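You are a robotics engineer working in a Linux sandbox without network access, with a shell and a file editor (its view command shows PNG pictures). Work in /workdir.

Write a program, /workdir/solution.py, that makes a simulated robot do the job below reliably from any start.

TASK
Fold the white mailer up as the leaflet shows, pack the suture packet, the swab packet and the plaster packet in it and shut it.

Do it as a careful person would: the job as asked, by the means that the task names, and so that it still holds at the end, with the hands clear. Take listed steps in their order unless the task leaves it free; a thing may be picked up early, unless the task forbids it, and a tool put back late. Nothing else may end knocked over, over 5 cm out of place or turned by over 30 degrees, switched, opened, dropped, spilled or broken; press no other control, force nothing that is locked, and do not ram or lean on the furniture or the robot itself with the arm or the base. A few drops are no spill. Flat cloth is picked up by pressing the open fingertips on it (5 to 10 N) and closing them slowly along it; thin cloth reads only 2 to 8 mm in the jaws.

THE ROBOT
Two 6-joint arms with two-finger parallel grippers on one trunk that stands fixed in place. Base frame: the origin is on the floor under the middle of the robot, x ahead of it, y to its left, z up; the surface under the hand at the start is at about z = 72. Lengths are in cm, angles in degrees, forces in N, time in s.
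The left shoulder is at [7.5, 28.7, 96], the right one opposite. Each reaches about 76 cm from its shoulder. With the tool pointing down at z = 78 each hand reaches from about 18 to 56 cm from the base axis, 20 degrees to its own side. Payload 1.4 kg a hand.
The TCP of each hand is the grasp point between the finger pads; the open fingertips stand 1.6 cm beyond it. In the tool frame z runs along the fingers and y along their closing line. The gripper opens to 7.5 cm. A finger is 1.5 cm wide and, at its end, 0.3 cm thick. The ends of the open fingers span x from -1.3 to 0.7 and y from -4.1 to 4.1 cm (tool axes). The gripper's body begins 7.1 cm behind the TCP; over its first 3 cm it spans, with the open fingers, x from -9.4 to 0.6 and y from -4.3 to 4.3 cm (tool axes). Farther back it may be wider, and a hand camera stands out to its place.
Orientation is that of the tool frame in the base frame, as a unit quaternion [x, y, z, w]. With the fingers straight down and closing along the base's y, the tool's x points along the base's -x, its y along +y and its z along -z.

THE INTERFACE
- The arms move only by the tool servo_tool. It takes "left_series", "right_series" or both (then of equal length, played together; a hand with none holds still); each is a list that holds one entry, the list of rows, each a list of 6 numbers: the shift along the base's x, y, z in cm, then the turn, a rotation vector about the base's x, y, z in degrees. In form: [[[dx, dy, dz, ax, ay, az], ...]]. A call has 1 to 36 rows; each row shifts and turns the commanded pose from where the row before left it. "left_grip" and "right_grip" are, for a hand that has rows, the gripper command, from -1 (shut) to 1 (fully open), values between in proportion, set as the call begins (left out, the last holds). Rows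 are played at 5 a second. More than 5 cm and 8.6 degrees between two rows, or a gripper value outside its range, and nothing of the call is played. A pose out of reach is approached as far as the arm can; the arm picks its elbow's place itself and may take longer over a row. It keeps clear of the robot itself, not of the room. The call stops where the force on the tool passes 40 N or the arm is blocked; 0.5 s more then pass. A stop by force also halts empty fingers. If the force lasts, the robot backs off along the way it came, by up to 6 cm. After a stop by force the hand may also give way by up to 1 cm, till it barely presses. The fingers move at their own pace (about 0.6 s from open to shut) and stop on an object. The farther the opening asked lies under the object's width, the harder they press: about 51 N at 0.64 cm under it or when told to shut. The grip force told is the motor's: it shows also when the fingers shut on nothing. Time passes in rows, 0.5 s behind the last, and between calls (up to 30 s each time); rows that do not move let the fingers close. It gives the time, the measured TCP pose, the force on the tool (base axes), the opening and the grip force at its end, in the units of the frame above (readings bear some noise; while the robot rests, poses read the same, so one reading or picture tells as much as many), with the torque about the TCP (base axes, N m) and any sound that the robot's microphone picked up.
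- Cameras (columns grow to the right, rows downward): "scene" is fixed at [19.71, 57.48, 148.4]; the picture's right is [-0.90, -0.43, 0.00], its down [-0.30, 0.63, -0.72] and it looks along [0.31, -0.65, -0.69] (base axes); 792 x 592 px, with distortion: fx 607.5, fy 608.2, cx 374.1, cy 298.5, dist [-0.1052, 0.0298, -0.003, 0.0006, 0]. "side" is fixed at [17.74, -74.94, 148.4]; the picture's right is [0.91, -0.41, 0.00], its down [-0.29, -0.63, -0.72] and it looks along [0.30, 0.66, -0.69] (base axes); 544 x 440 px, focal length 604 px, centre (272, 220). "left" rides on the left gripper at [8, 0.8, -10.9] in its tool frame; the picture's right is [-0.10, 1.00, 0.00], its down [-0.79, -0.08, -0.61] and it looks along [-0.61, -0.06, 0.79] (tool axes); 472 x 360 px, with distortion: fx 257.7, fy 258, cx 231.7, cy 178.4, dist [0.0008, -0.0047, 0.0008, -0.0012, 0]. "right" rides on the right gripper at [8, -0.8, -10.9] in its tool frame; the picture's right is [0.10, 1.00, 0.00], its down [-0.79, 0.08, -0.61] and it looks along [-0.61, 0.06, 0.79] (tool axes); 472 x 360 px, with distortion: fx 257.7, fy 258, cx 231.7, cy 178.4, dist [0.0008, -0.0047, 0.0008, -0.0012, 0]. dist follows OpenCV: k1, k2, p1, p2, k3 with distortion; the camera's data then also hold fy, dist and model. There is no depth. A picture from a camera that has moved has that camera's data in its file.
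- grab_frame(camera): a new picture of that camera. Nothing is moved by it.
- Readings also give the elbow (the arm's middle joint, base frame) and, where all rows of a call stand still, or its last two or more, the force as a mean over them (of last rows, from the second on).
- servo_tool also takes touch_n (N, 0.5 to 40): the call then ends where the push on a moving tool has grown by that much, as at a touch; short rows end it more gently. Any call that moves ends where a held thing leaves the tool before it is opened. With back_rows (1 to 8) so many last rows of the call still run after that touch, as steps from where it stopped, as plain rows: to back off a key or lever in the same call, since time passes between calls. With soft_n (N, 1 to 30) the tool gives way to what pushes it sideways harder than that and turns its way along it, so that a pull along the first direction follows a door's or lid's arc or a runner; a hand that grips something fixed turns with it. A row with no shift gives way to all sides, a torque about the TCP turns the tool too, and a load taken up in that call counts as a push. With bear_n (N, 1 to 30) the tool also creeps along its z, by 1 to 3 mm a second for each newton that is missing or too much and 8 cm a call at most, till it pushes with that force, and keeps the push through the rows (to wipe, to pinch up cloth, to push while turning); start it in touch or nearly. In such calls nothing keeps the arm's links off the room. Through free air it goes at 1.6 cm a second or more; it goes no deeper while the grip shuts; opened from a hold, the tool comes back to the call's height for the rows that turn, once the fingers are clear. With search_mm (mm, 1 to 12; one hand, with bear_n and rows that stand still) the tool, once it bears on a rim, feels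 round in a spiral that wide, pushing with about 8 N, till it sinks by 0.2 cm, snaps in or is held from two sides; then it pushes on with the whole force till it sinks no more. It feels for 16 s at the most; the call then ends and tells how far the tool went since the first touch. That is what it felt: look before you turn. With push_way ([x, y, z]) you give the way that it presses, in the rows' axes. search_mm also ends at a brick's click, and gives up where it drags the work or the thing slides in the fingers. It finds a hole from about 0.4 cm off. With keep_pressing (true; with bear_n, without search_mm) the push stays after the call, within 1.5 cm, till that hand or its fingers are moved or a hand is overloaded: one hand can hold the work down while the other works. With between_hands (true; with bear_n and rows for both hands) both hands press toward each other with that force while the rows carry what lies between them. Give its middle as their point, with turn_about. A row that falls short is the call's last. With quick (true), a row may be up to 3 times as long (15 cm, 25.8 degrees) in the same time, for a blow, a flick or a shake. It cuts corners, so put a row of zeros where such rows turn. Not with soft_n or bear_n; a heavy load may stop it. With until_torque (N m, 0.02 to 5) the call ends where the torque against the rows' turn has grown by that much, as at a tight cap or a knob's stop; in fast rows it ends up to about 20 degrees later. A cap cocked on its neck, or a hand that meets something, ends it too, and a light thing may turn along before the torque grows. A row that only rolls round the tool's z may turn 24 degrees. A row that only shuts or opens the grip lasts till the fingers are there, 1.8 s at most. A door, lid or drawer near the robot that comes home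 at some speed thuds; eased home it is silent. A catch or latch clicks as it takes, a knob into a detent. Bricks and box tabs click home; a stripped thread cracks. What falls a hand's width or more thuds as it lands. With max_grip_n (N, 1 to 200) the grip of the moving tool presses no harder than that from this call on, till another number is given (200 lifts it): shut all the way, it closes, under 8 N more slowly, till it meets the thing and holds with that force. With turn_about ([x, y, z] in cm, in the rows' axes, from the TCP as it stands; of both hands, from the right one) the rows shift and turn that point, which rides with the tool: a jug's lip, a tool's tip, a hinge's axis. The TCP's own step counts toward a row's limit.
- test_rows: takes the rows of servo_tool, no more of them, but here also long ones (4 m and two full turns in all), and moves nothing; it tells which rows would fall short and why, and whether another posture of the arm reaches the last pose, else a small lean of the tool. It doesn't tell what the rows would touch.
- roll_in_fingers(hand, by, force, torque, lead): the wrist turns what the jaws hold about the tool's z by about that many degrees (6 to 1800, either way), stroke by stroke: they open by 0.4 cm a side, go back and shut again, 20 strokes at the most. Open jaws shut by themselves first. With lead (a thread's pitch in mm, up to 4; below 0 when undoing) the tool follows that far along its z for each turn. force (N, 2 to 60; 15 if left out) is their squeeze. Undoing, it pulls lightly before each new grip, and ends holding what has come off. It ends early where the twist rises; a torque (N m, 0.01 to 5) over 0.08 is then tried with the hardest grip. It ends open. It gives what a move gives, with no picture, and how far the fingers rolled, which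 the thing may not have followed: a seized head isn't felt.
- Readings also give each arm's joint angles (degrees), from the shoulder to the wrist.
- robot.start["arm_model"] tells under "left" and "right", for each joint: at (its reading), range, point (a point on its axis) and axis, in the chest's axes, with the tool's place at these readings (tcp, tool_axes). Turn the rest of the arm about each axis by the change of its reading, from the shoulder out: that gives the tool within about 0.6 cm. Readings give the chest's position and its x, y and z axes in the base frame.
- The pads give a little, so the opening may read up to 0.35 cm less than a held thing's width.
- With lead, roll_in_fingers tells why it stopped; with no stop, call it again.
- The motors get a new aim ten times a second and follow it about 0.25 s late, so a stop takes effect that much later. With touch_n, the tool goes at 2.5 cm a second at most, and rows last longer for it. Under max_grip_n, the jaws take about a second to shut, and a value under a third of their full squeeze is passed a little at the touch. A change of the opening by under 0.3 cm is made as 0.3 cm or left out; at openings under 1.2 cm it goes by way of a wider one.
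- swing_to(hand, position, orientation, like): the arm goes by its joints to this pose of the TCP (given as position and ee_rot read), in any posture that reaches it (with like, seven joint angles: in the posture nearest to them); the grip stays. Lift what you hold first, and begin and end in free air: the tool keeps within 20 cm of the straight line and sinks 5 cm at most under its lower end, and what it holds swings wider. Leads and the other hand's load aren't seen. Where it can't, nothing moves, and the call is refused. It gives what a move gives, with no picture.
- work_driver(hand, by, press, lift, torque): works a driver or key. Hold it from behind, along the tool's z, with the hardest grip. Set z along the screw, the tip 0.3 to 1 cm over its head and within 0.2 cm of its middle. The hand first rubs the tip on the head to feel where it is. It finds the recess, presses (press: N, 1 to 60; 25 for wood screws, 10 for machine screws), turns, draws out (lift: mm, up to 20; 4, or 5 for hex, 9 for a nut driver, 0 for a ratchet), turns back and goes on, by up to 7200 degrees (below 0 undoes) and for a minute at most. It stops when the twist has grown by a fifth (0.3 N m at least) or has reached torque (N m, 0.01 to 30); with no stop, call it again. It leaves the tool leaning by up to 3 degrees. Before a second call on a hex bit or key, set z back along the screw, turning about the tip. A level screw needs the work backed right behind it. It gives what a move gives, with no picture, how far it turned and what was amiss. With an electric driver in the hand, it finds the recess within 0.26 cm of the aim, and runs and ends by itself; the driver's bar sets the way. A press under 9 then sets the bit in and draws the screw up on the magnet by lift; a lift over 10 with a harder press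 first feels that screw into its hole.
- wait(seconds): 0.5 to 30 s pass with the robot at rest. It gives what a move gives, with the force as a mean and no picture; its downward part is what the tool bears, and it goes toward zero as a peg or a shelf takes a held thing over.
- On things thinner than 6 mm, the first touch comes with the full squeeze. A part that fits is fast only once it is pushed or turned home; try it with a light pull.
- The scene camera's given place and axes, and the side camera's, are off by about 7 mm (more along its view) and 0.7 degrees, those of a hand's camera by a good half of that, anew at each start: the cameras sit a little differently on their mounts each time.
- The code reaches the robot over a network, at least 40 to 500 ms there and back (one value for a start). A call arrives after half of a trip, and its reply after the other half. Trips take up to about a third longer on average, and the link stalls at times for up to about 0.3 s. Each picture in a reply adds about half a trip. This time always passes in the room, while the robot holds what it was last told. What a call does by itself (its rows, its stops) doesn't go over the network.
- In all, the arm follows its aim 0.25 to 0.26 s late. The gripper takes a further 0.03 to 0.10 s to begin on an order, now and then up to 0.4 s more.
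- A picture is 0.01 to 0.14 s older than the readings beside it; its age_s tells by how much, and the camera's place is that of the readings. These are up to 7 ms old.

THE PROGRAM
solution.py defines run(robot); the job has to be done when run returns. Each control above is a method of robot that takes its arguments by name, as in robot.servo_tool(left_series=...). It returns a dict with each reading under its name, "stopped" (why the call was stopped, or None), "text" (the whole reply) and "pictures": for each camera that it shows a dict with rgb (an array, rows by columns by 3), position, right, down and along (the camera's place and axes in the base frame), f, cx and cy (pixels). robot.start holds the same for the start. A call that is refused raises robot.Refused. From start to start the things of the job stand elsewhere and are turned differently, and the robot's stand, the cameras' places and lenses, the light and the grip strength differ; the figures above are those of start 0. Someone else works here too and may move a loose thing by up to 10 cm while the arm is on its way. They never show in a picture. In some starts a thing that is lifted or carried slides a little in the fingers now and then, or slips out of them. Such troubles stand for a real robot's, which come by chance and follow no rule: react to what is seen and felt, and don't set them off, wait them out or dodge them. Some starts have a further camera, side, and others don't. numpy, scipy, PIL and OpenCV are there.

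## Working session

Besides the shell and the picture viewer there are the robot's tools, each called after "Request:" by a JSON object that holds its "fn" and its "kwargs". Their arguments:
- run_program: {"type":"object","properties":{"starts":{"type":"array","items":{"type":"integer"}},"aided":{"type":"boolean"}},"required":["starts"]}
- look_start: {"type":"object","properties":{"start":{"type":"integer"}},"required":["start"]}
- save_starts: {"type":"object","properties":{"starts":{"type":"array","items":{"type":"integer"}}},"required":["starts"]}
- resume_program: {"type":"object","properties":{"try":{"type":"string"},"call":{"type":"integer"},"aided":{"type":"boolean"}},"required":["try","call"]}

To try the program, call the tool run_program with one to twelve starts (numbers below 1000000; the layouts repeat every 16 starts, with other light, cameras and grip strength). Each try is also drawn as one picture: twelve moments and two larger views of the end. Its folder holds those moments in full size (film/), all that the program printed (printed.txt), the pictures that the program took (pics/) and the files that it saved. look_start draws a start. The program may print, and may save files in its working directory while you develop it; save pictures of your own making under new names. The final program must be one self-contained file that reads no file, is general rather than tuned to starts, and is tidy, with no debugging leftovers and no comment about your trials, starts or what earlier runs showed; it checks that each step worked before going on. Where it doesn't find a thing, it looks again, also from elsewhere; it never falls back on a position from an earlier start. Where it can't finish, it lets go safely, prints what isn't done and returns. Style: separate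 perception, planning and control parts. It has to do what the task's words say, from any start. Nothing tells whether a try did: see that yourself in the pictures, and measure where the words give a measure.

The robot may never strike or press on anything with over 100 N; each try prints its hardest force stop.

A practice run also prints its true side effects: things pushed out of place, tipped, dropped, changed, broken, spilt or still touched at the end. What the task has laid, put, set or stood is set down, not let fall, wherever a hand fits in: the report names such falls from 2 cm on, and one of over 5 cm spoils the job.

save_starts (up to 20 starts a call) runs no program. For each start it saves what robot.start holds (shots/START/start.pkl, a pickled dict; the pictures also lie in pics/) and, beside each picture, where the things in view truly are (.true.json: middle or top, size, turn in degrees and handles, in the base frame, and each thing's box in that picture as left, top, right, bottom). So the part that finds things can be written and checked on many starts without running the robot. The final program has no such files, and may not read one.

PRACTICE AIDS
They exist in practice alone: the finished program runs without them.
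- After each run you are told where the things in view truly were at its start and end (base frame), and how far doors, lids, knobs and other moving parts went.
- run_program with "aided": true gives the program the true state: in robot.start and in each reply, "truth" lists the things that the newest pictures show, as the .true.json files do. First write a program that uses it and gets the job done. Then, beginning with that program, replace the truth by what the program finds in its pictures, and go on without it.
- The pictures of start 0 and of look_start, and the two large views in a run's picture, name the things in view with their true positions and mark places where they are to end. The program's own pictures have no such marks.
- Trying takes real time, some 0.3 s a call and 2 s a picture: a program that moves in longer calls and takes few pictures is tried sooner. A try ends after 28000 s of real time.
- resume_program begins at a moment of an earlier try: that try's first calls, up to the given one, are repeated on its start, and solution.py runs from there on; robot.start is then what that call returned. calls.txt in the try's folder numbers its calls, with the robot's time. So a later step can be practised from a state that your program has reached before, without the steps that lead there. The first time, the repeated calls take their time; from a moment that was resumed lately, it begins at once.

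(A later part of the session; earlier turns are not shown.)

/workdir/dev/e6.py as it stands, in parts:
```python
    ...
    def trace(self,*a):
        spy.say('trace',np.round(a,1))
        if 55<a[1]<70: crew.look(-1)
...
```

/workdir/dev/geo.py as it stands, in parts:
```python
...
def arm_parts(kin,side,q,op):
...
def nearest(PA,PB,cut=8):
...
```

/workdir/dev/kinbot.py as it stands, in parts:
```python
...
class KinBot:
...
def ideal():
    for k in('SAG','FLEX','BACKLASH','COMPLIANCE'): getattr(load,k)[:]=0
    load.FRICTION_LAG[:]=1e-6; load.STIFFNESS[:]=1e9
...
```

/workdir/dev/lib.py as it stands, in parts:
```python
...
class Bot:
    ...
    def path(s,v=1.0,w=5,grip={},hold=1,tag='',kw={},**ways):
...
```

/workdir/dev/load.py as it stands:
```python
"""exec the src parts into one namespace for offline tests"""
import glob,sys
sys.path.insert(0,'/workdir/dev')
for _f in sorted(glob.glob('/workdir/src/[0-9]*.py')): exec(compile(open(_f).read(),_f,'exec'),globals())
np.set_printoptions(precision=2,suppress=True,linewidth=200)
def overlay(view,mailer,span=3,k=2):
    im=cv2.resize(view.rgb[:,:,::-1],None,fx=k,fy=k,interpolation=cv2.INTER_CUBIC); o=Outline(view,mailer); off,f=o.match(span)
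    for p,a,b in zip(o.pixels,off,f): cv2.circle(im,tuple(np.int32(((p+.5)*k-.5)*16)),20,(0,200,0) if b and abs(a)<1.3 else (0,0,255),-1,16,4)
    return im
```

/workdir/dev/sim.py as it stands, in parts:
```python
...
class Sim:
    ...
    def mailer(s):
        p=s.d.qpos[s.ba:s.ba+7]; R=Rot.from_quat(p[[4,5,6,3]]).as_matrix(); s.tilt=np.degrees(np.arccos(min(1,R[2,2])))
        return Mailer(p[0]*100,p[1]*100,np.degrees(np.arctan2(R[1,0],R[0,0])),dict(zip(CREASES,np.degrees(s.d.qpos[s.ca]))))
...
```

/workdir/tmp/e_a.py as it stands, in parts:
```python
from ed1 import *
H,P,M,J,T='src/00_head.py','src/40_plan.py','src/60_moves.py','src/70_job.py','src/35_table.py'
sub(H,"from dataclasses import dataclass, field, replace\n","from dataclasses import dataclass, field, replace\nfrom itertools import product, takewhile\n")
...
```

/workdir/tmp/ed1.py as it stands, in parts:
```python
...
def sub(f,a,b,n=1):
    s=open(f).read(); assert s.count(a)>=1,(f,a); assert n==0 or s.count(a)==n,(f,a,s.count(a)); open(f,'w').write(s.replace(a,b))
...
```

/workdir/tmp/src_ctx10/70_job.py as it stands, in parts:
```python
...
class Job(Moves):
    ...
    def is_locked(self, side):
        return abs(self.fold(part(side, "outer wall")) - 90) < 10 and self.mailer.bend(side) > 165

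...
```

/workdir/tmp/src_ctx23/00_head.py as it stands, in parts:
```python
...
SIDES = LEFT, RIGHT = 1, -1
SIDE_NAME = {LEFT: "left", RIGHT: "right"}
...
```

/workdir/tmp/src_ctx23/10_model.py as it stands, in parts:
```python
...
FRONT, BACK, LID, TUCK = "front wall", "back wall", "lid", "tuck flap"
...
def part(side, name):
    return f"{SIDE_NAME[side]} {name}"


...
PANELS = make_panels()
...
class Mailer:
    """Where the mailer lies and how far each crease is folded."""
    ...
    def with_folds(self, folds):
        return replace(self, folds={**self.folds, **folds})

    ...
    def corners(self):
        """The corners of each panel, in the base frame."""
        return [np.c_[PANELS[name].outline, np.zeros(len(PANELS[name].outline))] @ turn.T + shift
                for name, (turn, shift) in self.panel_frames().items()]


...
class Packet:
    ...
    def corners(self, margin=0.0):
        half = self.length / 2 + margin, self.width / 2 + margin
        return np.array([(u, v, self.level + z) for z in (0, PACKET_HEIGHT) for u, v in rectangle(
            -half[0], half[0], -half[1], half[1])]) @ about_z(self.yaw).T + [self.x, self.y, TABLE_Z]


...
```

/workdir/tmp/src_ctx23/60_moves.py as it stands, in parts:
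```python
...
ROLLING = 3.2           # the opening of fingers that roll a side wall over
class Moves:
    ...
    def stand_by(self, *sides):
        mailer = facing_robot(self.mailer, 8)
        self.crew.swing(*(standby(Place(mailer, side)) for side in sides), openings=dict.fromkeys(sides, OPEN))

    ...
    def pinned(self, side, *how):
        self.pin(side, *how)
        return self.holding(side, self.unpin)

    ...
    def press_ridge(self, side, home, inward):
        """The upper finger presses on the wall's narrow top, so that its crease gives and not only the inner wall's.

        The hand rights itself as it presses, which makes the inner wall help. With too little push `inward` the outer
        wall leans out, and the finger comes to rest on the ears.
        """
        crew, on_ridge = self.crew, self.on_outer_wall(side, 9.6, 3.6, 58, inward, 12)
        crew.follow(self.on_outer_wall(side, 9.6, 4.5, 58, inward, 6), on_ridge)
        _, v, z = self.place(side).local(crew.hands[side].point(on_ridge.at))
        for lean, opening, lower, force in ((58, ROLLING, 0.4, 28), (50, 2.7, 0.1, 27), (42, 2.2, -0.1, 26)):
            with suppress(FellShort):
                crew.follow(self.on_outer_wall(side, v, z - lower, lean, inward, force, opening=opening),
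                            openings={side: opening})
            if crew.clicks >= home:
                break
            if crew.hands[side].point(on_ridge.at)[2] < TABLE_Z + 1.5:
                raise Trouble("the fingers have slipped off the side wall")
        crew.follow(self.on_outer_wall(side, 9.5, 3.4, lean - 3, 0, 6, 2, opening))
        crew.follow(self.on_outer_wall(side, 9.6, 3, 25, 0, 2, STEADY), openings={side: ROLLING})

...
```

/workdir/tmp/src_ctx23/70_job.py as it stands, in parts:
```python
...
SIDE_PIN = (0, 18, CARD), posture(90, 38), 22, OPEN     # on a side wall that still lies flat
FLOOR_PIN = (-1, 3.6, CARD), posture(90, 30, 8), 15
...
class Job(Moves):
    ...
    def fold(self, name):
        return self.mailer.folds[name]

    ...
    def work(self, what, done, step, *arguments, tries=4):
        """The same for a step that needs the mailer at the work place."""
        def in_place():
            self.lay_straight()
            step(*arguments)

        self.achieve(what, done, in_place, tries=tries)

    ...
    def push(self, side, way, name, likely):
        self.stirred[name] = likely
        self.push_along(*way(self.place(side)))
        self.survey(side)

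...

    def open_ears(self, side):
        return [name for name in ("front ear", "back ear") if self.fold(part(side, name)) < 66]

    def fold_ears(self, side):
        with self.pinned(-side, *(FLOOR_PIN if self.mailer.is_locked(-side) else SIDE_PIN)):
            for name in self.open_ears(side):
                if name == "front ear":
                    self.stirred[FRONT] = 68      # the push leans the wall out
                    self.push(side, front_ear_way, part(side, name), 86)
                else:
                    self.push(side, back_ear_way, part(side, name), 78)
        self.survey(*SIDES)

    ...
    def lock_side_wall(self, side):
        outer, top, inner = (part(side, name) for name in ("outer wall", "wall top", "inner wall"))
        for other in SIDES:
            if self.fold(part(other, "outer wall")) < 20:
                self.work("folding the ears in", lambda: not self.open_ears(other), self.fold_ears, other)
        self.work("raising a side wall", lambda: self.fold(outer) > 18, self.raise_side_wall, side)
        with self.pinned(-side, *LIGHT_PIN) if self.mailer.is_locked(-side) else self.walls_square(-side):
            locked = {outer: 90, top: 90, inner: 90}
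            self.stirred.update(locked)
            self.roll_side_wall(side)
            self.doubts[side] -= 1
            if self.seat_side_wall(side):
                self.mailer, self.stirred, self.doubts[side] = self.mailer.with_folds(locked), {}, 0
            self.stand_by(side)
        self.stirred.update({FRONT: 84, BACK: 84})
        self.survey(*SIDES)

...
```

```bash
cd /workdir; cat tmp/r3.py | head -90; cat tmp/w5.py; cat tmp/fin.py
```

```text
"kinematic dry run of the whole flow on the layouts; perception replaced by the truth"
import sys; sys.path.insert(0,'/workdir/dev')
from kinbot import *
from top import *
import load
ideal(); import os; SY=float(os.environ.get("SY",0))
def dry(n,whole=False,T=None):
    T=T or truth(n); m=T['white mailer']; M=Mailer(*m['centre'][:2],wrapped(m['yaw']+90)); bot=KinBot(n); job=Job(bot); crew=job.crew
    W={p.name:replace(p,x=T[p.name]['centre'][0],y=T[p.name]['centre'][1],yaw=wrapped(T[p.name]['yaw'],180)) for p in PACKETS}; W0=dict(W); log=[]
    st=start(n); fixed=[View(st['pictures'][c]) for c in crew.fixed_cameras]
    for v in fixed: aim_roughly(v,M,3.2); fit_edges([v],M,(8,5,3,3),camera=(1,1))
    crew.look=lambda c:None
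    def bearings():
        bot.label='cal'; crew.swing(*map(parked,SIDES))
        for side in SIDES: job.look_from(*calibration_looks(M,side),parked(side))
        job.mailer=M; job.look_over_table(); job.bare=bare_table(fixed,M); edge=[30.5,26.5,26.5,26,21,21,30.5,23,21,30.5,25,35.7,30,26,20.5,28.5][n%16]; job.bare&=MAP_X>edge+1; job.station=np.array([np.clip(edge+6.4,36,43),SY,0])
    def over():
        for side in SIDES: job.look_from(*table_looks(side))
        job.packets={k:W[k] for k in job.packets}
    def survey(*s): job.mailer=refolded(job.mailer.with_folds(job.stirred),{}); job.stirred={}
    job.get_bearings=bearings; job.look_over_table=over; job.survey=survey; job.check_hold=lambda *a:0
    load.find_packet=lambda v,p:(W[p.name],.1); load.shows_inside=lambda *a:True
    def wrap(name,after=None):
        f=getattr(job,name)
        def g(*a):
            bot.label=name; r=f(*a)
            if after: after(r,*a)
            return r
        setattr(job,name,g)
    def raked(r,side,p): W[p.name]=r; log.append('rake '+p.name[:3])
    def aside(r,name,_): W[name]=job.packets[name]; log.append(f'{name[:3]}->{W[name].x:.0f},{W[name].y:.0f}')
    wrap('rake',raked); wrap('move_aside',aside); wrap('drag',lambda r,s,sh:log.append(f'drag{s}')); wrap('pack'); wrap('slide',lambda r,w,a:log.append(f'slide{w[0].side}>{a.yaw:.0f}')); wrap('pinch_fold',lambda r,p,now:log.append(f'pin{p.side},{p.crease[1]},{p.camera},{p.pitch[1]}') if p.crease[0]<0 and now<5 else 0)
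    wrap('reach_for',lambda r,name:log.append(f'p{r[1]}'))
    for k in 'crease_inner_wall raise_front_wall raise_back_wall fold_ears lock_side_wall fold_wing fold_tuck_flap lower_lid press_lid_home'.split(): wrap(k)
    ch=job.crew.grip
    def grip(side,op,*a,**k): bot.hold[SIDE_NAME[side]]=.3; return ch(side,op,*a,**k)
    crew.grip=grip; bot.hold=dict(left=.3,right=.3)
    try:
        if whole: job.do()
        else:
            bearings(); job.stand_by(*SIDES); job.achieve('lay',job.is_in_place,job.put_in_place,tries=12); job.station[0]=max(41,job.station[0]); job.mailer=Mailer(job.station[0],0,0,{k:0 if k in(LID,TUCK) or 'wing' in k else 90 for k in CREASES})
            for k in list(job.packets): job.pack(k)
    except (Trouble,GiveUp) as e: log.append(f'FAIL {e}')
    # clearance of the standing box while fetching packets
    B={k:v for k,v in zip(PANELS,job.mailer.corners()) if k in('lid','left lid wing','right lid wing','tuck flap')}; near=(9,)
    if not whole:
      for _,l,q,g in bot.trace[::2]:
        if l in('pack','reach_for') and _>n_drag(bot):
            for h in q: near=min(near,geo.nearest({k:v for k,v in geo.arm_parts(geo.KIN[h],h,q[h],g[h]).items() if k!='upper'},B,3)[:3],key=lambda x:x[0])
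    print(n,f't{bot.t:.0f} x{job.station[0]:.0f}',*log,{k:float(v) for k,v in bot.guard.items() if v<2},'box',np.round(near[0],1),near[1:],flush=True)
    im=from_above(fixed[0],fixed[0].rgb)[0][...,::-1].copy(); im[job.bare]=im[job.bare]*[.7,1,.7]; nd=needed_room(M,np.array([36,0,0])); im[nd]=im[nd]*[.8,.8,1]
    im[cells_under([p.corners() for p in W.values()])]=255,0,0
    return cv2.resize(im[:19:-1,::-1],None,fx=1.5,fy=1.5)
def n_drag(bot): return max([t[0] for t in bot.trace if t[1]=='slide']+[0])+3
if __name__=='__main__':
    ims=[dry(int(n),'w' in sys.argv) for n in sys.argv[1:] if n!='w']
    while len(ims)%4: ims.append(ims[0]*0)
    cv2.imwrite(f'/workdir/tmp/m{int(sys.argv[1])//8}.png',np.vstack([np.hstack(ims[i:i+4]) for i in range(0,len(ims),4)]))
import re,glob,sys
for run in sorted(sum([glob.glob(f'/workdir/runs/{a}_*') for a in sys.argv[1:]],[])):
    st={}; rows=[]; cur=None
    for l in open(run+'/log.txt'):
        if not re.match(r'\d+ t\d+',l): continue
        st.update({k:int(v) for k,v in re.findall(r'(\w+)=(-?\d+)',l)})
        m=re.search(r'\| ([lr]) \[ *(\S+) +(\S+) +([-\d.]+) *\] F\[ *(\S+) +(\S+) +(-?\d+)\] op([\d.]+)',l)
        if not m: continue
        S=m[1].upper(); d=f"{st.get(S+'out',0)}/{st.get(S+'top',0)}/{st.get(S+'in',0)}"
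        if 'roll_side_wall' in l:
            if cur is None or cur['k']: cur=dict(S=S,k=0,t=[],clicks=0,n=0,pre=pre[S]); rows.append(cur)
            cur['roll']=f"{d} v{m[3]} z{m[4]} F{m[6]},{m[7]}"
        elif cur and ('press_ridge' in l or 'stroke' in l or 'seat' in l) and S==cur['S']:
            cur['k']+=1; cur['clicks']+=l.count('click')
            if 'press_ridge' in l and cur['k']<=4: cur['t'].append(f"{d} z{m[4]}"+('!' if 'stopped' in l else ''))
        else: pre={s:f"{st.get(s+'out',0)}/{st.get(s+'top',0)}/{st.get(s+'in',0)}" for s in 'LR'}
    for r in rows[:3]: print(run[-3:],r['S'],r['pre'],'|',r['roll'],'|',' '.join(r['t']),'| n',r['k'],'c',r['clicks'])
import sys,glob,re; sys.path.insert(0,'/workdir/dev')
import load,ck
from load import *
for d in sorted(glob.glob(f'/workdir/runs/{sys.argv[1]}_start*')):
    fs=sorted(glob.glob(d+'/ck_*.pkl'),key=lambda f:int(re.findall(r'ck_(\d+)',f)[0]))
    job,T,_,_=ck.load(open(fs[-1],'rb'),vars(load),None)
    m=T['white mailer']; R=about_z(m['yaw']+90); g=lambda n:T['white mailer '+n]['now']
    print(d[-3:],*[f'{n[:5]}{g(n):.0f}' for n in('lid','tuck flap','left lid wing','right lid wing','front wall','back wall')],'|',*[f"{p.name[:3]}{np.round((np.array(T[p.name]['centre'])-[*m['centre'][:2],72])@R,1)}t{T[p.name].get('tilt',0):.0f}" for p in PACKETS],'seen %.0f'%(job.fold(BACK)+job.fold(LID)))
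```

```bash
cd /workdir/tmp; cat > r4.py <<'EOF'
import sys; sys.path.insert(0,'/workdir/dev')
from kinbot import *
from top import *
import load
ideal()
for pinname in ('FLOOR_PIN','STEEP_PIN'):
  for x in (41,43):
    for side in SIDES:
      for state in ((32,0,22),(51,42,66),(60,60,75)):
        bot=KinBot(3); job=Job(bot); crew=job.crew
        f={FRONT:75,BACK:72,part(-side,'outer wall'):state[0],part(-side,'wall top'):state[1],part(-side,'inner wall'):state[2],part(-side,'front ear'):85,part(-side,'back ear'):80,part(side,'inner wall'):22,part(side,'front ear'):55,part(side,'back ear'):55}
        job.mailer=Mailer(x,0,0).with_folds(f); job.survey=lambda *a:None
        job.stand_by(*SIDES); bot.guard.clear(); bot.label='ears'
        try:
            with job.pinned(-side,*getattr(load,pinname)):
                job.push(side,front_ear_way,part(side,'front ear'),86); job.push(side,back_ear_way,part(side,'back ear'),78)
        except Trouble as e: print('T',e)
        B={k:v for k,v in zip(PANELS,job.mailer.corners()) if k.startswith(SIDE_NAME[-side]) and 'wing' not in k}; near=(9,)
        h=SIDE_NAME[-side]
        for _,l,q,g in bot.trace[::2]:
            if l=='ears': near=min(near,geo.nearest({k:v for k,v in geo.arm_parts(geo.KIN[h],h,q[h],g[h]).items() if k!='upper'},B,3)[:3],key=lambda x:x[0])
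        print(pinname,x,side,state,{k:round(float(v),1) for k,v in bot.guard.items() if v<4},np.round(near[0],1),near[1:])
EOF
python3 r4.py
```

```text
FLOOR_PIN 41 1 (32, 0, 22) {('ears', 'fa3', 'fb3'): 1.3} 0.0 ('cam', 'right inner wall')
FLOOR_PIN 41 1 (51, 42, 66) {('ears', 'fa3', 'fb3'): 1.3} 0.0 ('fa3', 'right inner wall')
FLOOR_PIN 41 1 (60, 60, 75) {('ears', 'fa3', 'fb3'): 1.3} 0.0 ('fa2', 'right inner wall')
FLOOR_PIN 41 -1 (32, 0, 22) {('ears', 'fa3', 'fb2'): 1.7, ('ears', 'fa3', 'fb3'): 1.3} 0.0 ('cam', 'left inner wall')
FLOOR_PIN 41 -1 (51, 42, 66) {('ears', 'fa3', 'fb2'): 1.7, ('ears', 'fa3', 'fb3'): 1.3} 0.0 ('fa3', 'left inner wall')
FLOOR_PIN 41 -1 (60, 60, 75) {('ears', 'fa3', 'fb2'): 1.7, ('ears', 'fa3', 'fb3'): 1.3} 0.0 ('fb2', 'left inner wall')
FLOOR_PIN 43 1 (32, 0, 22) {('ears', 'fa3', 'fb3'): 1.3} 0.0 ('cam', 'right inner wall')
FLOOR_PIN 43 1 (51, 42, 66) {('ears', 'fa3', 'fb3'): 1.3} 0.0 ('fa3', 'right inner wall')
FLOOR_PIN 43 1 (60, 60, 75) {('ears', 'fa3', 'fb3'): 1.3} 0.0 ('fa2', 'right inner wall')
FLOOR_PIN 43 -1 (32, 0, 22) {('ears', 'fa3', 'fb3'): 1.5, ('ears', 'fa3', 'fb2'): 1.3} 0.0 ('cam', 'left inner wall')
FLOOR_PIN 43 -1 (51, 42, 66) {('ears', 'fa3', 'fb3'): 1.5, ('ears', 'fa3', 'fb2'): 1.3} 0.0 ('fb3', 'left inner wall')
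FLOOR_PIN 43 -1 (60, 60, 75) {('ears', 'fa3', 'fb3'): 1.5, ('ears', 'fa3', 'fb2'): 1.3} 0.0 ('fb2', 'left inner wall')
STEEP_PIN 41 1 (32, 0, 22) {('ears', 'fa2', 'plate'): 0.6, ('ears', 'fb2', 'plate'): 0.0, ('ears', 'plate', 'fa3'): 1.5} 3.0 ('cam', 'right inner wall')
STEEP_PIN 41 1 (51, 42, 66) {('ears', 'fa2', 'plate'): 0.6, ('ears', 'fb2', 'plate'): 0.0, ('ears', 'plate', 'fa3'): 1.5} 1.1 ('fa3', 'right inner wall')
STEEP_PIN 41 1 (60, 60, 75) {('ears', 'fa2', 'plate'): 0.6, ('ears', 'fb2', 'plate'): 0.0, ('ears', 'plate', 'fa3'): 1.5} 0.6 ('fa2', 'right inner wall')
STEEP_PIN 41 -1 (32, 0, 22) {('ears', 'plate', 'fb2'): 0.6, ('ears', 'plate', 'fa2'): 0.0, ('ears', 'fb3', 'fb2'): 0.0, ('ears', 'plate', 'fb3'): 0.0, ('ears', 'fb3', 'plate'): 1.5} 3 (None, None)
STEEP_PIN 41 -1 (51, 42, 66) {('ears', 'plate', 'fb2'): 0.6, ('ears', 'plate', 'fa2'): 0.0, ('ears', 'fb3', 'fb2'): 0.0, ('ears', 'plate', 'fb3'): 0.0, ('ears', 'fb3', 'plate'): 1.5} 1.1 ('fa3', 'left inner wall')
STEEP_PIN 41 -1 (60, 60, 75) {('ears', 'plate', 'fb2'): 0.6, ('ears', 'plate', 'fa2'): 0.0, ('ears', 'fb3', 'fb2'): 0.0, ('ears', 'plate', 'fb3'): 0.0, ('ears', 'fb3', 'plate'): 1.5} 0.6 ('fa2', 'left inner wall')
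STEEP_PIN 43 1 (32, 0, 22) {('ears', 'fa2', 'plate'): 0.0, ('ears', 'fa2', 'crank'): 0.0, ('ears', 'fb3', 'plate'): 0.0, ('ears', 'plate', 'fa3'): 1.5} 3.0 ('cam', 'right inner wall')
STEEP_PIN 43 1 (51, 42, 66) {('ears', 'fa2', 'plate'): 0.0, ('ears', 'fa2', 'crank'): 0.0, ('ears', 'fb3', 'plate'): 0.0, ('ears', 'plate', 'fa3'): 1.5} 1.1 ('fa3', 'right inner wall')
STEEP_PIN 43 1 (60, 60, 75) {('ears', 'fa2', 'plate'): 0.0, ('ears', 'fa2', 'crank'): 0.0, ('ears', 'fb3', 'plate'): 0.0, ('ears', 'plate', 'fa3'): 1.5} 0.6 ('fa2', 'right inner wall')
STEEP_PIN 43 -1 (32, 0, 22) {('ears', 'plate', 'fb2'): 0.0, ('ears', 'fb3', 'fb2'): 0.0, ('ears', 'fb3', 'plate'): 1.5} 3 (None, None)
STEEP_PIN 43 -1 (51, 42, 66) {('ears', 'plate', 'fb2'): 0.0, ('ears', 'fb3', 'fb2'): 0.0, ('ears', 'fb3', 'plate'): 1.5} 1.1 ('fa3', 'left inner wall')
STEEP_PIN 43 -1 (60, 60, 75) {('ears', 'plate', 'fb2'): 0.0, ('ears', 'fb3', 'fb2'): 0.0, ('ears', 'fb3', 'plate'): 1.5} 0.6 ('fa2', 'left inner wall')
```

```bash
cd /workdir; cat > tmp/ed2.py <<'EOF'
from ed1 import *
sub('src/70_job.py','''        with self.pinned(-side, *(FLOOR_PIN if self.mailer.is_locked(-side) else SIDE_PIN)):
''','''        with self.pinned(-side, *(SIDE_PIN if self.lies_flat(-side) else FLOOR_PIN)):
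''')
sub('src/70_job.py','''    def open_ears(self, side):
''','''    def lies_flat(self, side):
        return self.fold(part(side, "outer wall")) < 19

    def open_ears(self, side):
''')
sub('src/70_job.py','''        for other in SIDES:
            if self.fold(part(other, "outer wall")) < 20:
                self.work("folding the ears in", lambda: not self.open_ears(other), self.fold_ears, other)
        self.work("raising a side wall", lambda: self.fold(outer) > 18, self.raise_side_wall, side)
''','''        for other in filter(self.lies_flat, SIDES):
            self.work("folding the ears in", lambda: not self.open_ears(other), self.fold_ears, other)
        self.work("raising a side wall", lambda: not self.lies_flat(side), self.raise_side_wall, side)
''')
sub('src/60_moves.py','((58, ROLLING, 0.4, 28), (50, 2.7, 0.1, 27)','((58, 3.6, 0.4, 28), (50, 2.7, 0.1, 27)')
EOF
PYTHONPATH=tmp python3 tmp/ed2.py; python3 build.py dev/e8.py; cd tmp; python3 r3.py 3 w; cd ..; python3 tmp/w5.py 071 | sort -k2,2 -s
```

```text
3 t1862 x42 drag1 pin1,5.5,90,20 slide1>0 slide1>0 p13 p13 p13 {('lock_side_wall', 'fb2', 'fb2'): 1.3, ('lock_side_wall', 'fb2', 'fa3'): 1.4, ('lock_side_wall', 'fb2', 'fa2'): 1.4} box 9 ()
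152 L 30/1/22 | 90/10/38 v9.9 z5.7 F-10,-7 | 90/23/98 z3.6 86/75/61 z2.8 86/88/61 z3.4 89/98/61 z3.6 | n 20 c 2
153 L 28/2/20 | 90/10/38 v9.4 z5.7 F-7,-5 | 90/22/99 z3.7 87/79/59 z2.7 87/98/53 z3.3 89/98/57 z3.7 | n 20 c 2
154 L 29/1/21 | 90/7/31 v9.7 z6.1 F-7,-7 | 90/34/86 z3.6 85/73/56 z2.7 85/78/59 z3.3 88/83/64 z3.5 | n 18 c 2
155 L 29/1/21 | 90/9/37 v9.5 z5.9 F-8,-6 | 90/21/100 z3.7 87/81/59 z2.8 87/98/54 z4.! 87/98/58 z3.5 | n 20 c 2
156 L 28/2/22 | 90/10/38 v9.5 z5.7 F-7,-6 | 90/21/100 z3.7 86/77/59 z3.2 89/93/59 z4.2! 89/96/56 z3.3 | n 28 c 2
158 L 32/3/20 | 90/10/39 v9.7 z5.7 F-8,-8 | 90/22/98 z3.7 87/77/60 z2.8 89/98/54 z3.4 89/98/59 z3.8 | n 18 c 2
159 L 30/1/20 | 90/10/37 v9.6 z5.7 F-8,-6 | 90/21/100 z3.7 87/78/62 z2.9 87/90/57 z3.5 87/98/57 z4.3! | n 17 c 2
160 L 28/1/20 | 90/10/37 v9.7 z5.6 F-8,-6 | 90/20/100 z3.6 86/77/60 z2.9 86/82/55 z4.3! 86/82/55 z3.2 | n 20 c 2
161 L 28/1/23 | 90/9/40 v9.6 z5.7 F-7,-4 | 90/19/103 z3.6 90/24/103 z3.1 88/78/70 z3.4 88/96/66 z3.5 | n 16 c 2
162 L 26/2/20 | 90/8/35 v9.4 z5.8 F-6,-4 | 90/21/100 z3.7 87/80/59 z2.9 87/98/52 z3.4 87/98/56 z3.8 | n 20 c 2
163 L 27/2/22 | 90/10/38 v9.4 z5.7 F-8,-6 | 90/23/98 z3.6 87/77/61 z2.7 87/91/57 z3.4 89/98/57 z3.7 | n 22 c 2
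152 R 28/2/20 | 90/14/40 v9.4 z5.5 F-7,-5 | 90/26/94 z3.8 87/77/61 z2.9 87/83/54 z3.8 87/92/63 z3.9 | n 19 c 2
153 R 28/2/21 | 90/12/39 v9.7 z5.6 F-7,-5 | 90/20/99 z3.7 87/76/62 z2.9 87/81/57 z3.6 89/98/61 z3.7 | n 18 c 2
154 R 28/2/21 | 90/14/41 v9.5 z5.6 F-7,-5 | 90/22/99 z3.9 87/77/61 z2.9 87/86/61 z3.6 89/98/59 z3.8 | n 18 c 2
155 R 24/2/20 | 90/18/42 v9.6 z5.4 F-9,-5 | 90/38/82 z3.9 90/98/43 z2.9 90/98/46 z3.8 90/98/54 z4.1 | n 17 c 2
156 R 28/2/21 | 90/14/41 v9.5 z5.6 F-7,-5 | 90/20/98 z3.9 90/35/91 z3.4 87/80/64 z3.9 87/97/61 z3.9 | n 19 c 2
157 R 28/2/23 | 90/8/42 v9.7 z5.7 F-8,-7 | 90/15/105 z3.8 90/15/105 z3.4 87/11/124 z3.7 89/2/140 z3.9 | n 75 c 0
157 R 52/33/82 | 88/33/82 v9.9 z5. F-5,-1 | 88/50/88 z3.5 88/59/83 z3.1 88/69/79 z3.6 88/78/79 z3.8 | n 51 c 0
157 R 51/40/76 | 88/40/76 v9.9 z4.9 F-3,0 | 88/60/81 z3.5 88/70/69 z3.1 88/79/69 z3.7 88/90/74 z3.9 | n 46 c 2
158 R 30/1/20 | 90/13/39 v9.6 z5.5 F-7,-4 | 90/22/97 z3.8 90/33/92 z3.2 85/64/72 z4.8! 85/64/72 z3.8 | n 21 c 2
159 R 29/2/21 | 90/14/40 v9.6 z5.5 F-6,-4 | 90/20/100 z3.6 90/32/93 z3.2 88/88/60 z3.6 88/98/60 z3.8 | n 17 c 2
160 R 27/2/21 | 90/14/41 v9.5 z5.6 F-7,-4 | 90/24/96 z3.8 87/68/75 z3.1 87/82/56 z3.9 89/98/58 z3.9 | n 17 c 2
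161 R 28/2/21 | 90/13/40 v9.4 z5.8 F-5,-5 | 90/21/100 z3.9 86/76/61 z3.1 86/78/57 z3.8 86/83/63 z4. | n 30 c 2
162 R 29/2/21 | 90/15/41 v9.5 z5.4 F-7,-6 | 90/23/96 z3.7 90/34/90 z3.2 88/89/59 z3.4 88/98/59 z3.7 | n 19 c 2
163 R 30/2/20 | 90/12/40 v9.8 z5.6 F-8,-5 | 90/26/94 z3.7 87/77/59 z3. 87/82/54 z3.8 89/92/64 z3.9 | n 21 c 2
```

Request:
{"fn": "run_program", "kwargs": {"starts": [164,165,166,167,168,169,170,171,172,173,174,175], "aided": true}}

```text
start 164: the program ran to its end; ended at 1383 s after 583 calls; force stops 1, the hardest at 40 N; side effects: none; picture: runs/072_start164/film.png
truly, at the start (base frame, cm): white mailer middle [50.7, -14.5, 72.1], turned 94.0 degrees; suture packet middle [48.2, 27.9, 72.8], turned 141.0 degrees; white mailer inside top [50.3, -14.5, 72.3], turned 94.0 degrees; swab packet middle [56.6, 14.3, 72.8], turned -147.0 degrees; plaster packet middle [36.8, -46.1, 72.8], turned -140.0 degrees; white mailer left lid wing middle [34.4, -26.0, 72.1], turned to 0.0 degrees (shut 90.0, open 0.0); white mailer lid middle [33.7, -15.5, 72.1], turned to -0.0 degrees (shut 90.0, open 0.0); white mailer tuck flap middle [25.7, -16.0, 72.1], turned to -0.0 degrees (shut 90.0, open 0.0); white mailer back wall middle [42.1, -15.0, 72.1], turned to -0.0 degrees (shut 90.0, open 0.0); white mailer left back ear middle [43.0, -26.3, 72.1], turned to 0.0 degrees (shut 90.0, open 0.0); white mailer right lid wing middle [33.1, -5.0, 72.1], turned to 0.0 degrees (shut 90.0, open 0.0); white mailer left outer wall middle [51.5, -26.9, 72.1], turned to -0.0 degrees (shut 90.0, open 0.0); white mailer right back ear middle [41.5, -3.6, 72.1], turned to 0.0 degrees (shut 90.0, open 0.0); white mailer left wall top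 middle [51.7, -30.4, 72.1], turned to 0.0 degrees (shut 90.0, open 0.0); white mailer left inner wall middle [51.9, -33.8, 72.1], turned to 0.0 degrees (shut 90.0, open 0.0); white mailer right outer wall middle [49.9, -2.0, 72.1], turned to -0.0 degrees (shut 90.0, open 0.0)
truly, at the end (base frame, cm): white mailer middle [42.4, 0.9, 72.1], turned -93.0 degrees; suture packet middle [44.7, 1.0, 73.1], turned 86.0 degrees; white mailer inside top [42.8, 0.9, 72.3], turned -93.0 degrees; swab packet middle [44.5, 1.2, 74.7], turned 87.0 degrees; plaster packet middle [43.6, 0.6, 76.3], turned -93.0 degrees; suture hank middle [28.8, 36.1, 75.7], turned -90.0 degrees; suture hank middle [28.8, 39.1, 75.7], turned -90.0 degrees; suture hank middle [28.8, 42.1, 75.7], turned -90.0 degrees; suture hank middle [28.8, 45.1, 75.7], turned -90.0 degrees; suture hank middle [28.8, 48.1, 75.7], turned -90.0 degrees; hank block middle [28.8, 43.5, 73.4], turned -90.0 degrees; domed lid middle [43.3, 45.0, 75.5], turned -90.0 degrees; white mailer left wall top middle [42.8, 9.9, 78.5], turned to 80.2 degrees (shut 90.0, open 0.0); white mailer right wall top middle [42.0, -8.1, 78.4], turned to 93.1 degrees (shut 90.0, open 0.0); white mailer left front ear middle [39.7, 10.1, 75.2], turned to 89.5 degrees (shut 90.0, open 0.0); white mailer left outer wall middle [42.8, 10.3, 75.3], turned to 89.6 degrees (shut 90.0, open 0.0)
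truly, parts that move: white mailer left lid wing turns from 90 (shut) to 0 (open) degrees: 0 at the start, -9.6 to 172 on the way, 92.9 at the end; white mailer lid turns from 90 (shut) to 0 (open) degrees: -0 at the start, -17.9 to 91.3 on the way, 91.3 at the end; white mailer tuck flap turns from 90 (shut) to 0 (open) degrees: -0 at the start, -0 to 130.3 on the way, 88.3 at the end; white mailer back wall turns from 90 (shut) to 0 (open) degrees: -0 at the start, -0.1 to 142.3 on the way, 91.2 at the end; white mailer left back ear turns from 90 (shut) to 0 (open) degrees: 0 at the start, -10.8 to 139.4 on the way, 89.5 at the end; white mailer right lid wing turns from 90 (shut) to 0 (open) degrees: 0 at the start, 0 to 172 on the way, 92.4 at the end; white mailer left outer wall turns from 90 (shut) to 0 (open) degrees: -0 at the start, -1.6 to 90.4 on the way, 89.6 at the end; white mailer right back ear turns from 90 (shut) to 0 (open) degrees: 0 at the start, -10.9 to 148.1 on the way, 89.5 at the end
packing the plaster packet: the plaster packet is not in the fingers
DONE

start 165: the program ran to its end; ended at 1596 s after 647 calls; force stops 0; side effects: none; picture: runs/072_start165/film.png
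truly, at the start (base frame, cm): white mailer middle [40.7, 7.5, 72.1], turned -67.0 degrees; suture packet middle [37.7, 42.0, 72.8], turned -28.0 degrees; white mailer inside top [41.1, 7.7, 72.3], turned -67.0 degrees; swab packet middle [54.5, 36.7, 72.8], turned -62.0 degrees; plaster packet middle [52.9, -21.1, 72.8], turned -138.0 degrees; white mailer left inner wall middle [33.1, 25.3, 72.1], turned to 0.0 degrees (shut 90.0, open 0.0); white mailer left wall top middle [34.4, 22.2, 72.1], turned to 0.0 degrees (shut 90.0, open 0.0); white mailer left outer wall middle [35.8, 19.0, 72.1], turned to -0.0 degrees (shut 90.0, open 0.0); white mailer left back ear middle [43.9, 21.3, 72.1], turned to 0.0 degrees (shut 90.0, open 0.0); white mailer front wall middle [32.8, 4.1, 72.1], turned to 0.0 degrees (shut 90.0, open 0.0); white mailer right front ear middle [37.4, -6.3, 72.1], turned to -0.0 degrees (shut 90.0, open 0.0); white mailer left front ear middle [28.5, 14.6, 72.1], turned to -0.0 degrees (shut 90.0, open 0.0); white mailer left lid wing middle [52.1, 23.8, 72.1], turned to 0.0 degrees (shut 90.0, open 0.0); white mailer back wall middle [48.6, 10.9, 72.1], turned to -0.0 degrees (shut 90.0, open 0.0); white mailer right outer wall middle [45.6, -4.0, 72.1], turned to -0.0 degrees (shut 90.0, open 0.0); suture hank middle [28.8, 51.1, 75.7], turned -90.0 degrees
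truly, at the end (base frame, cm): white mailer middle [41.1, 0.5, 72.1], turned -90.0 degrees; suture packet middle [43.1, 0.5, 73.1], turned -90.0 degrees; white mailer inside top [41.5, 0.6, 72.3], turned -90.0 degrees; swab packet middle [42.7, 0.6, 74.7], turned -89.0 degrees; plaster packet middle [42.6, -0.3, 76.3], turned -90.0 degrees; suture hank middle [28.8, 51.1, 75.7], turned -90.0 degrees; suture hank middle [28.8, 54.1, 75.7], turned -90.0 degrees; suture hank middle [28.8, 57.1, 75.7], turned -90.0 degrees; white mailer left wall top middle [41.0, 9.6, 78.5], turned to 81.8 degrees (shut 90.0, open 0.0); white mailer right wall top middle [41.2, -8.5, 78.4], turned to 93.0 degrees (shut 90.0, open 0.0); white mailer left front ear middle [38.0, 9.5, 75.2], turned to 89.5 degrees (shut 90.0, open 0.0); white mailer left outer wall middle [41.0, 9.9, 75.3], turned to 89.6 degrees (shut 90.0, open 0.0); white mailer right front ear middle [38.1, -8.5, 75.2], turned to 89.5 degrees (shut 90.0, open 0.0); suture hank middle [28.8, 60.1, 75.7], turned -90.0 degrees; white mailer left inner wall middle [41.1, 9.2, 75.5], turned to 97.5 degrees (shut 90.0, open 0.0); white mailer left lid wing middle [41.2, 8.6, 75.9], turned to 93.0 degrees (shut 90.0, open 0.0)
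truly, parts that move: white mailer left inner wall turns from 90 (shut) to 0 (open) degrees: 0 at the start, 0 to 108.9 on the way, 97.5 at the end; white mailer left wall top turns from 90 (shut) to 0 (open) degrees: 0 at the start, -5.3 to 97.9 on the way, 81.8 at the end; white mailer left outer wall turns from 90 (shut) to 0 (open) degrees: -0 at the start, -1.6 to 90.4 on the way, 89.6 at the end; white mailer left back ear turns from 90 (shut) to 0 (open) degrees: 0 at the start, -2.2 to 141.2 on the way, 89.5 at the end; white mailer front wall turns from 90 (shut) to 0 (open) degrees: 0 at the start, 0 to 135.8 on the way, 89.2 at the end; white mailer right front ear turns from 90 (shut) to 0 (open) degrees: -0 at the start, -2.9 to 162.8 on the way, 89.5 at the end; white mailer left front ear turns from 90 (shut) to 0 (open) degrees: -0 at the start, -2.9 to 162.3 on the way, 89.5 at the end; white mailer left lid wing turns from 90 (shut) to 0 (open) degrees: 0 at the start, -8 to 172 on the way, 93 at the end
moving the plaster packet aside: the plaster packet is not in the fingers
DONE

start 166: the program ran to its end; ended at 1226 s after 498 calls; force stops 0; side effects: none; picture: runs/072_start166/film.png
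truly, at the start (base frame, cm): white mailer middle [45.1, -14.3, 72.1], turned -153.0 degrees; suture packet middle [40.0, 10.7, 72.8], turned 24.0 degrees; white mailer inside top [45.3, -14.6, 72.3], turned -153.0 degrees; swab packet middle [53.5, 21.8, 72.8], turned -125.0 degrees; plaster packet middle [38.5, -48.3, 72.8], turned 135.0 degrees; suture hank middle [38.8, 42.1, 75.7], turned -90.0 degrees; suture hank middle [38.8, 39.1, 75.7], turned -90.0 degrees; suture hank middle [38.8, 45.1, 75.7], turned -90.0 degrees; white mailer right outer wall middle [34.0, -20.0, 72.1], turned to -0.0 degrees (shut 90.0, open 0.0); white mailer right wall top middle [30.9, -21.7, 72.1], turned to -0.0 degrees (shut 90.0, open 0.0); suture hank middle [38.8, 36.1, 75.7], turned -90.0 degrees; suture hank middle [38.8, 48.1, 75.7], turned -90.0 degrees; white mailer right inner wall middle [27.9, -23.2, 72.1], turned to -0.0 degrees (shut 90.0, open 0.0); suture hank middle [38.8, 51.1, 75.7], turned -90.0 degrees; white mailer right back ear middle [38.9, -27.0, 72.1], turned to 0.0 degrees (shut 90.0, open 0.0); white mailer right front ear middle [31.1, -12.1, 72.1], turned to -0.0 degrees (shut 90.0, open 0.0)
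truly, at the end (base frame, cm): white mailer middle [40.0, -1.3, 72.1], turned -93.0 degrees; suture packet middle [42.3, -1.3, 73.1], turned -93.0 degrees; swab packet middle [41.9, -1.0, 74.7], turned 88.0 degrees; plaster packet middle [41.0, -2.3, 76.3], turned -92.0 degrees; suture hank middle [38.8, 42.1, 75.7], turned -90.0 degrees; suture hank middle [38.8, 45.1, 75.7], turned -90.0 degrees; suture hank middle [38.8, 48.1, 75.7], turned -90.0 degrees; hank block middle [38.8, 43.5, 73.4], turned -90.0 degrees; suture hank middle [38.8, 51.1, 75.7], turned -90.0 degrees; white mailer right wall top middle [39.6, -10.3, 78.4], turned to 92.9 degrees (shut 90.0, open 0.0); white mailer right front ear middle [36.5, -10.2, 75.2], turned to 89.5 degrees (shut 90.0, open 0.0); white mailer left wall top middle [40.4, 7.7, 78.5], turned to 81.5 degrees (shut 90.0, open 0.0); white mailer right outer wall middle [39.6, -10.7, 75.3], turned to 89.6 degrees (shut 90.0, open 0.0); white mailer right inner wall middle [39.6, -9.9, 75.3], turned to 86.4 degrees (shut 90.0, open 0.0); white mailer right lid wing middle [39.8, -9.4, 75.9], turned to 92.3 degrees (shut 90.0, open 0.0); white mailer right back ear middle [42.6, -10.4, 75.1], turned to 89.5 degrees (shut 90.0, open 0.0)
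truly, parts that move: white mailer right outer wall turns from 90 (shut) to 0 (open) degrees: -0 at the start, -3.3 to 90.4 on the way, 89.6 at the end; white mailer right wall top turns from 90 (shut) to 0 (open) degrees: -0 at the start, -5.1 to 94.1 on the way, 92.9 at the end; white mailer right inner wall turns from 90 (shut) to 0 (open) degrees: -0 at the start, -0 to 105.4 on the way, 86.4 at the end; white mailer right back ear turns from 90 (shut) to 0 (open) degrees: 0 at the start, -12.3 to 146.6 on the way, 89.5 at the end; white mailer right front ear turns from 90 (shut) to 0 (open) degrees: -0 at the start, -7.3 to 167.3 on the way, 89.5 at the end; white mailer right lid wing turns from 90 (shut) to 0 (open) degrees: 0 at the start, 0 to 172 on the way, 92.3 at the end; white mailer front wall turns from 90 (shut) to 0 (open) degrees: 0 at the start, 0 to 138.5 on the way, 89.3 at the end; white mailer left front ear turns from 90 (shut) to 0 (open) degrees: -0 at the start, -7.3 to 157.9 on the way, 89.5 at the end
DONE

start 167: the program ran to its end; ended at 1236 s after 504 calls; force stops 0; side effects: none; picture: runs/072_start167/film.png
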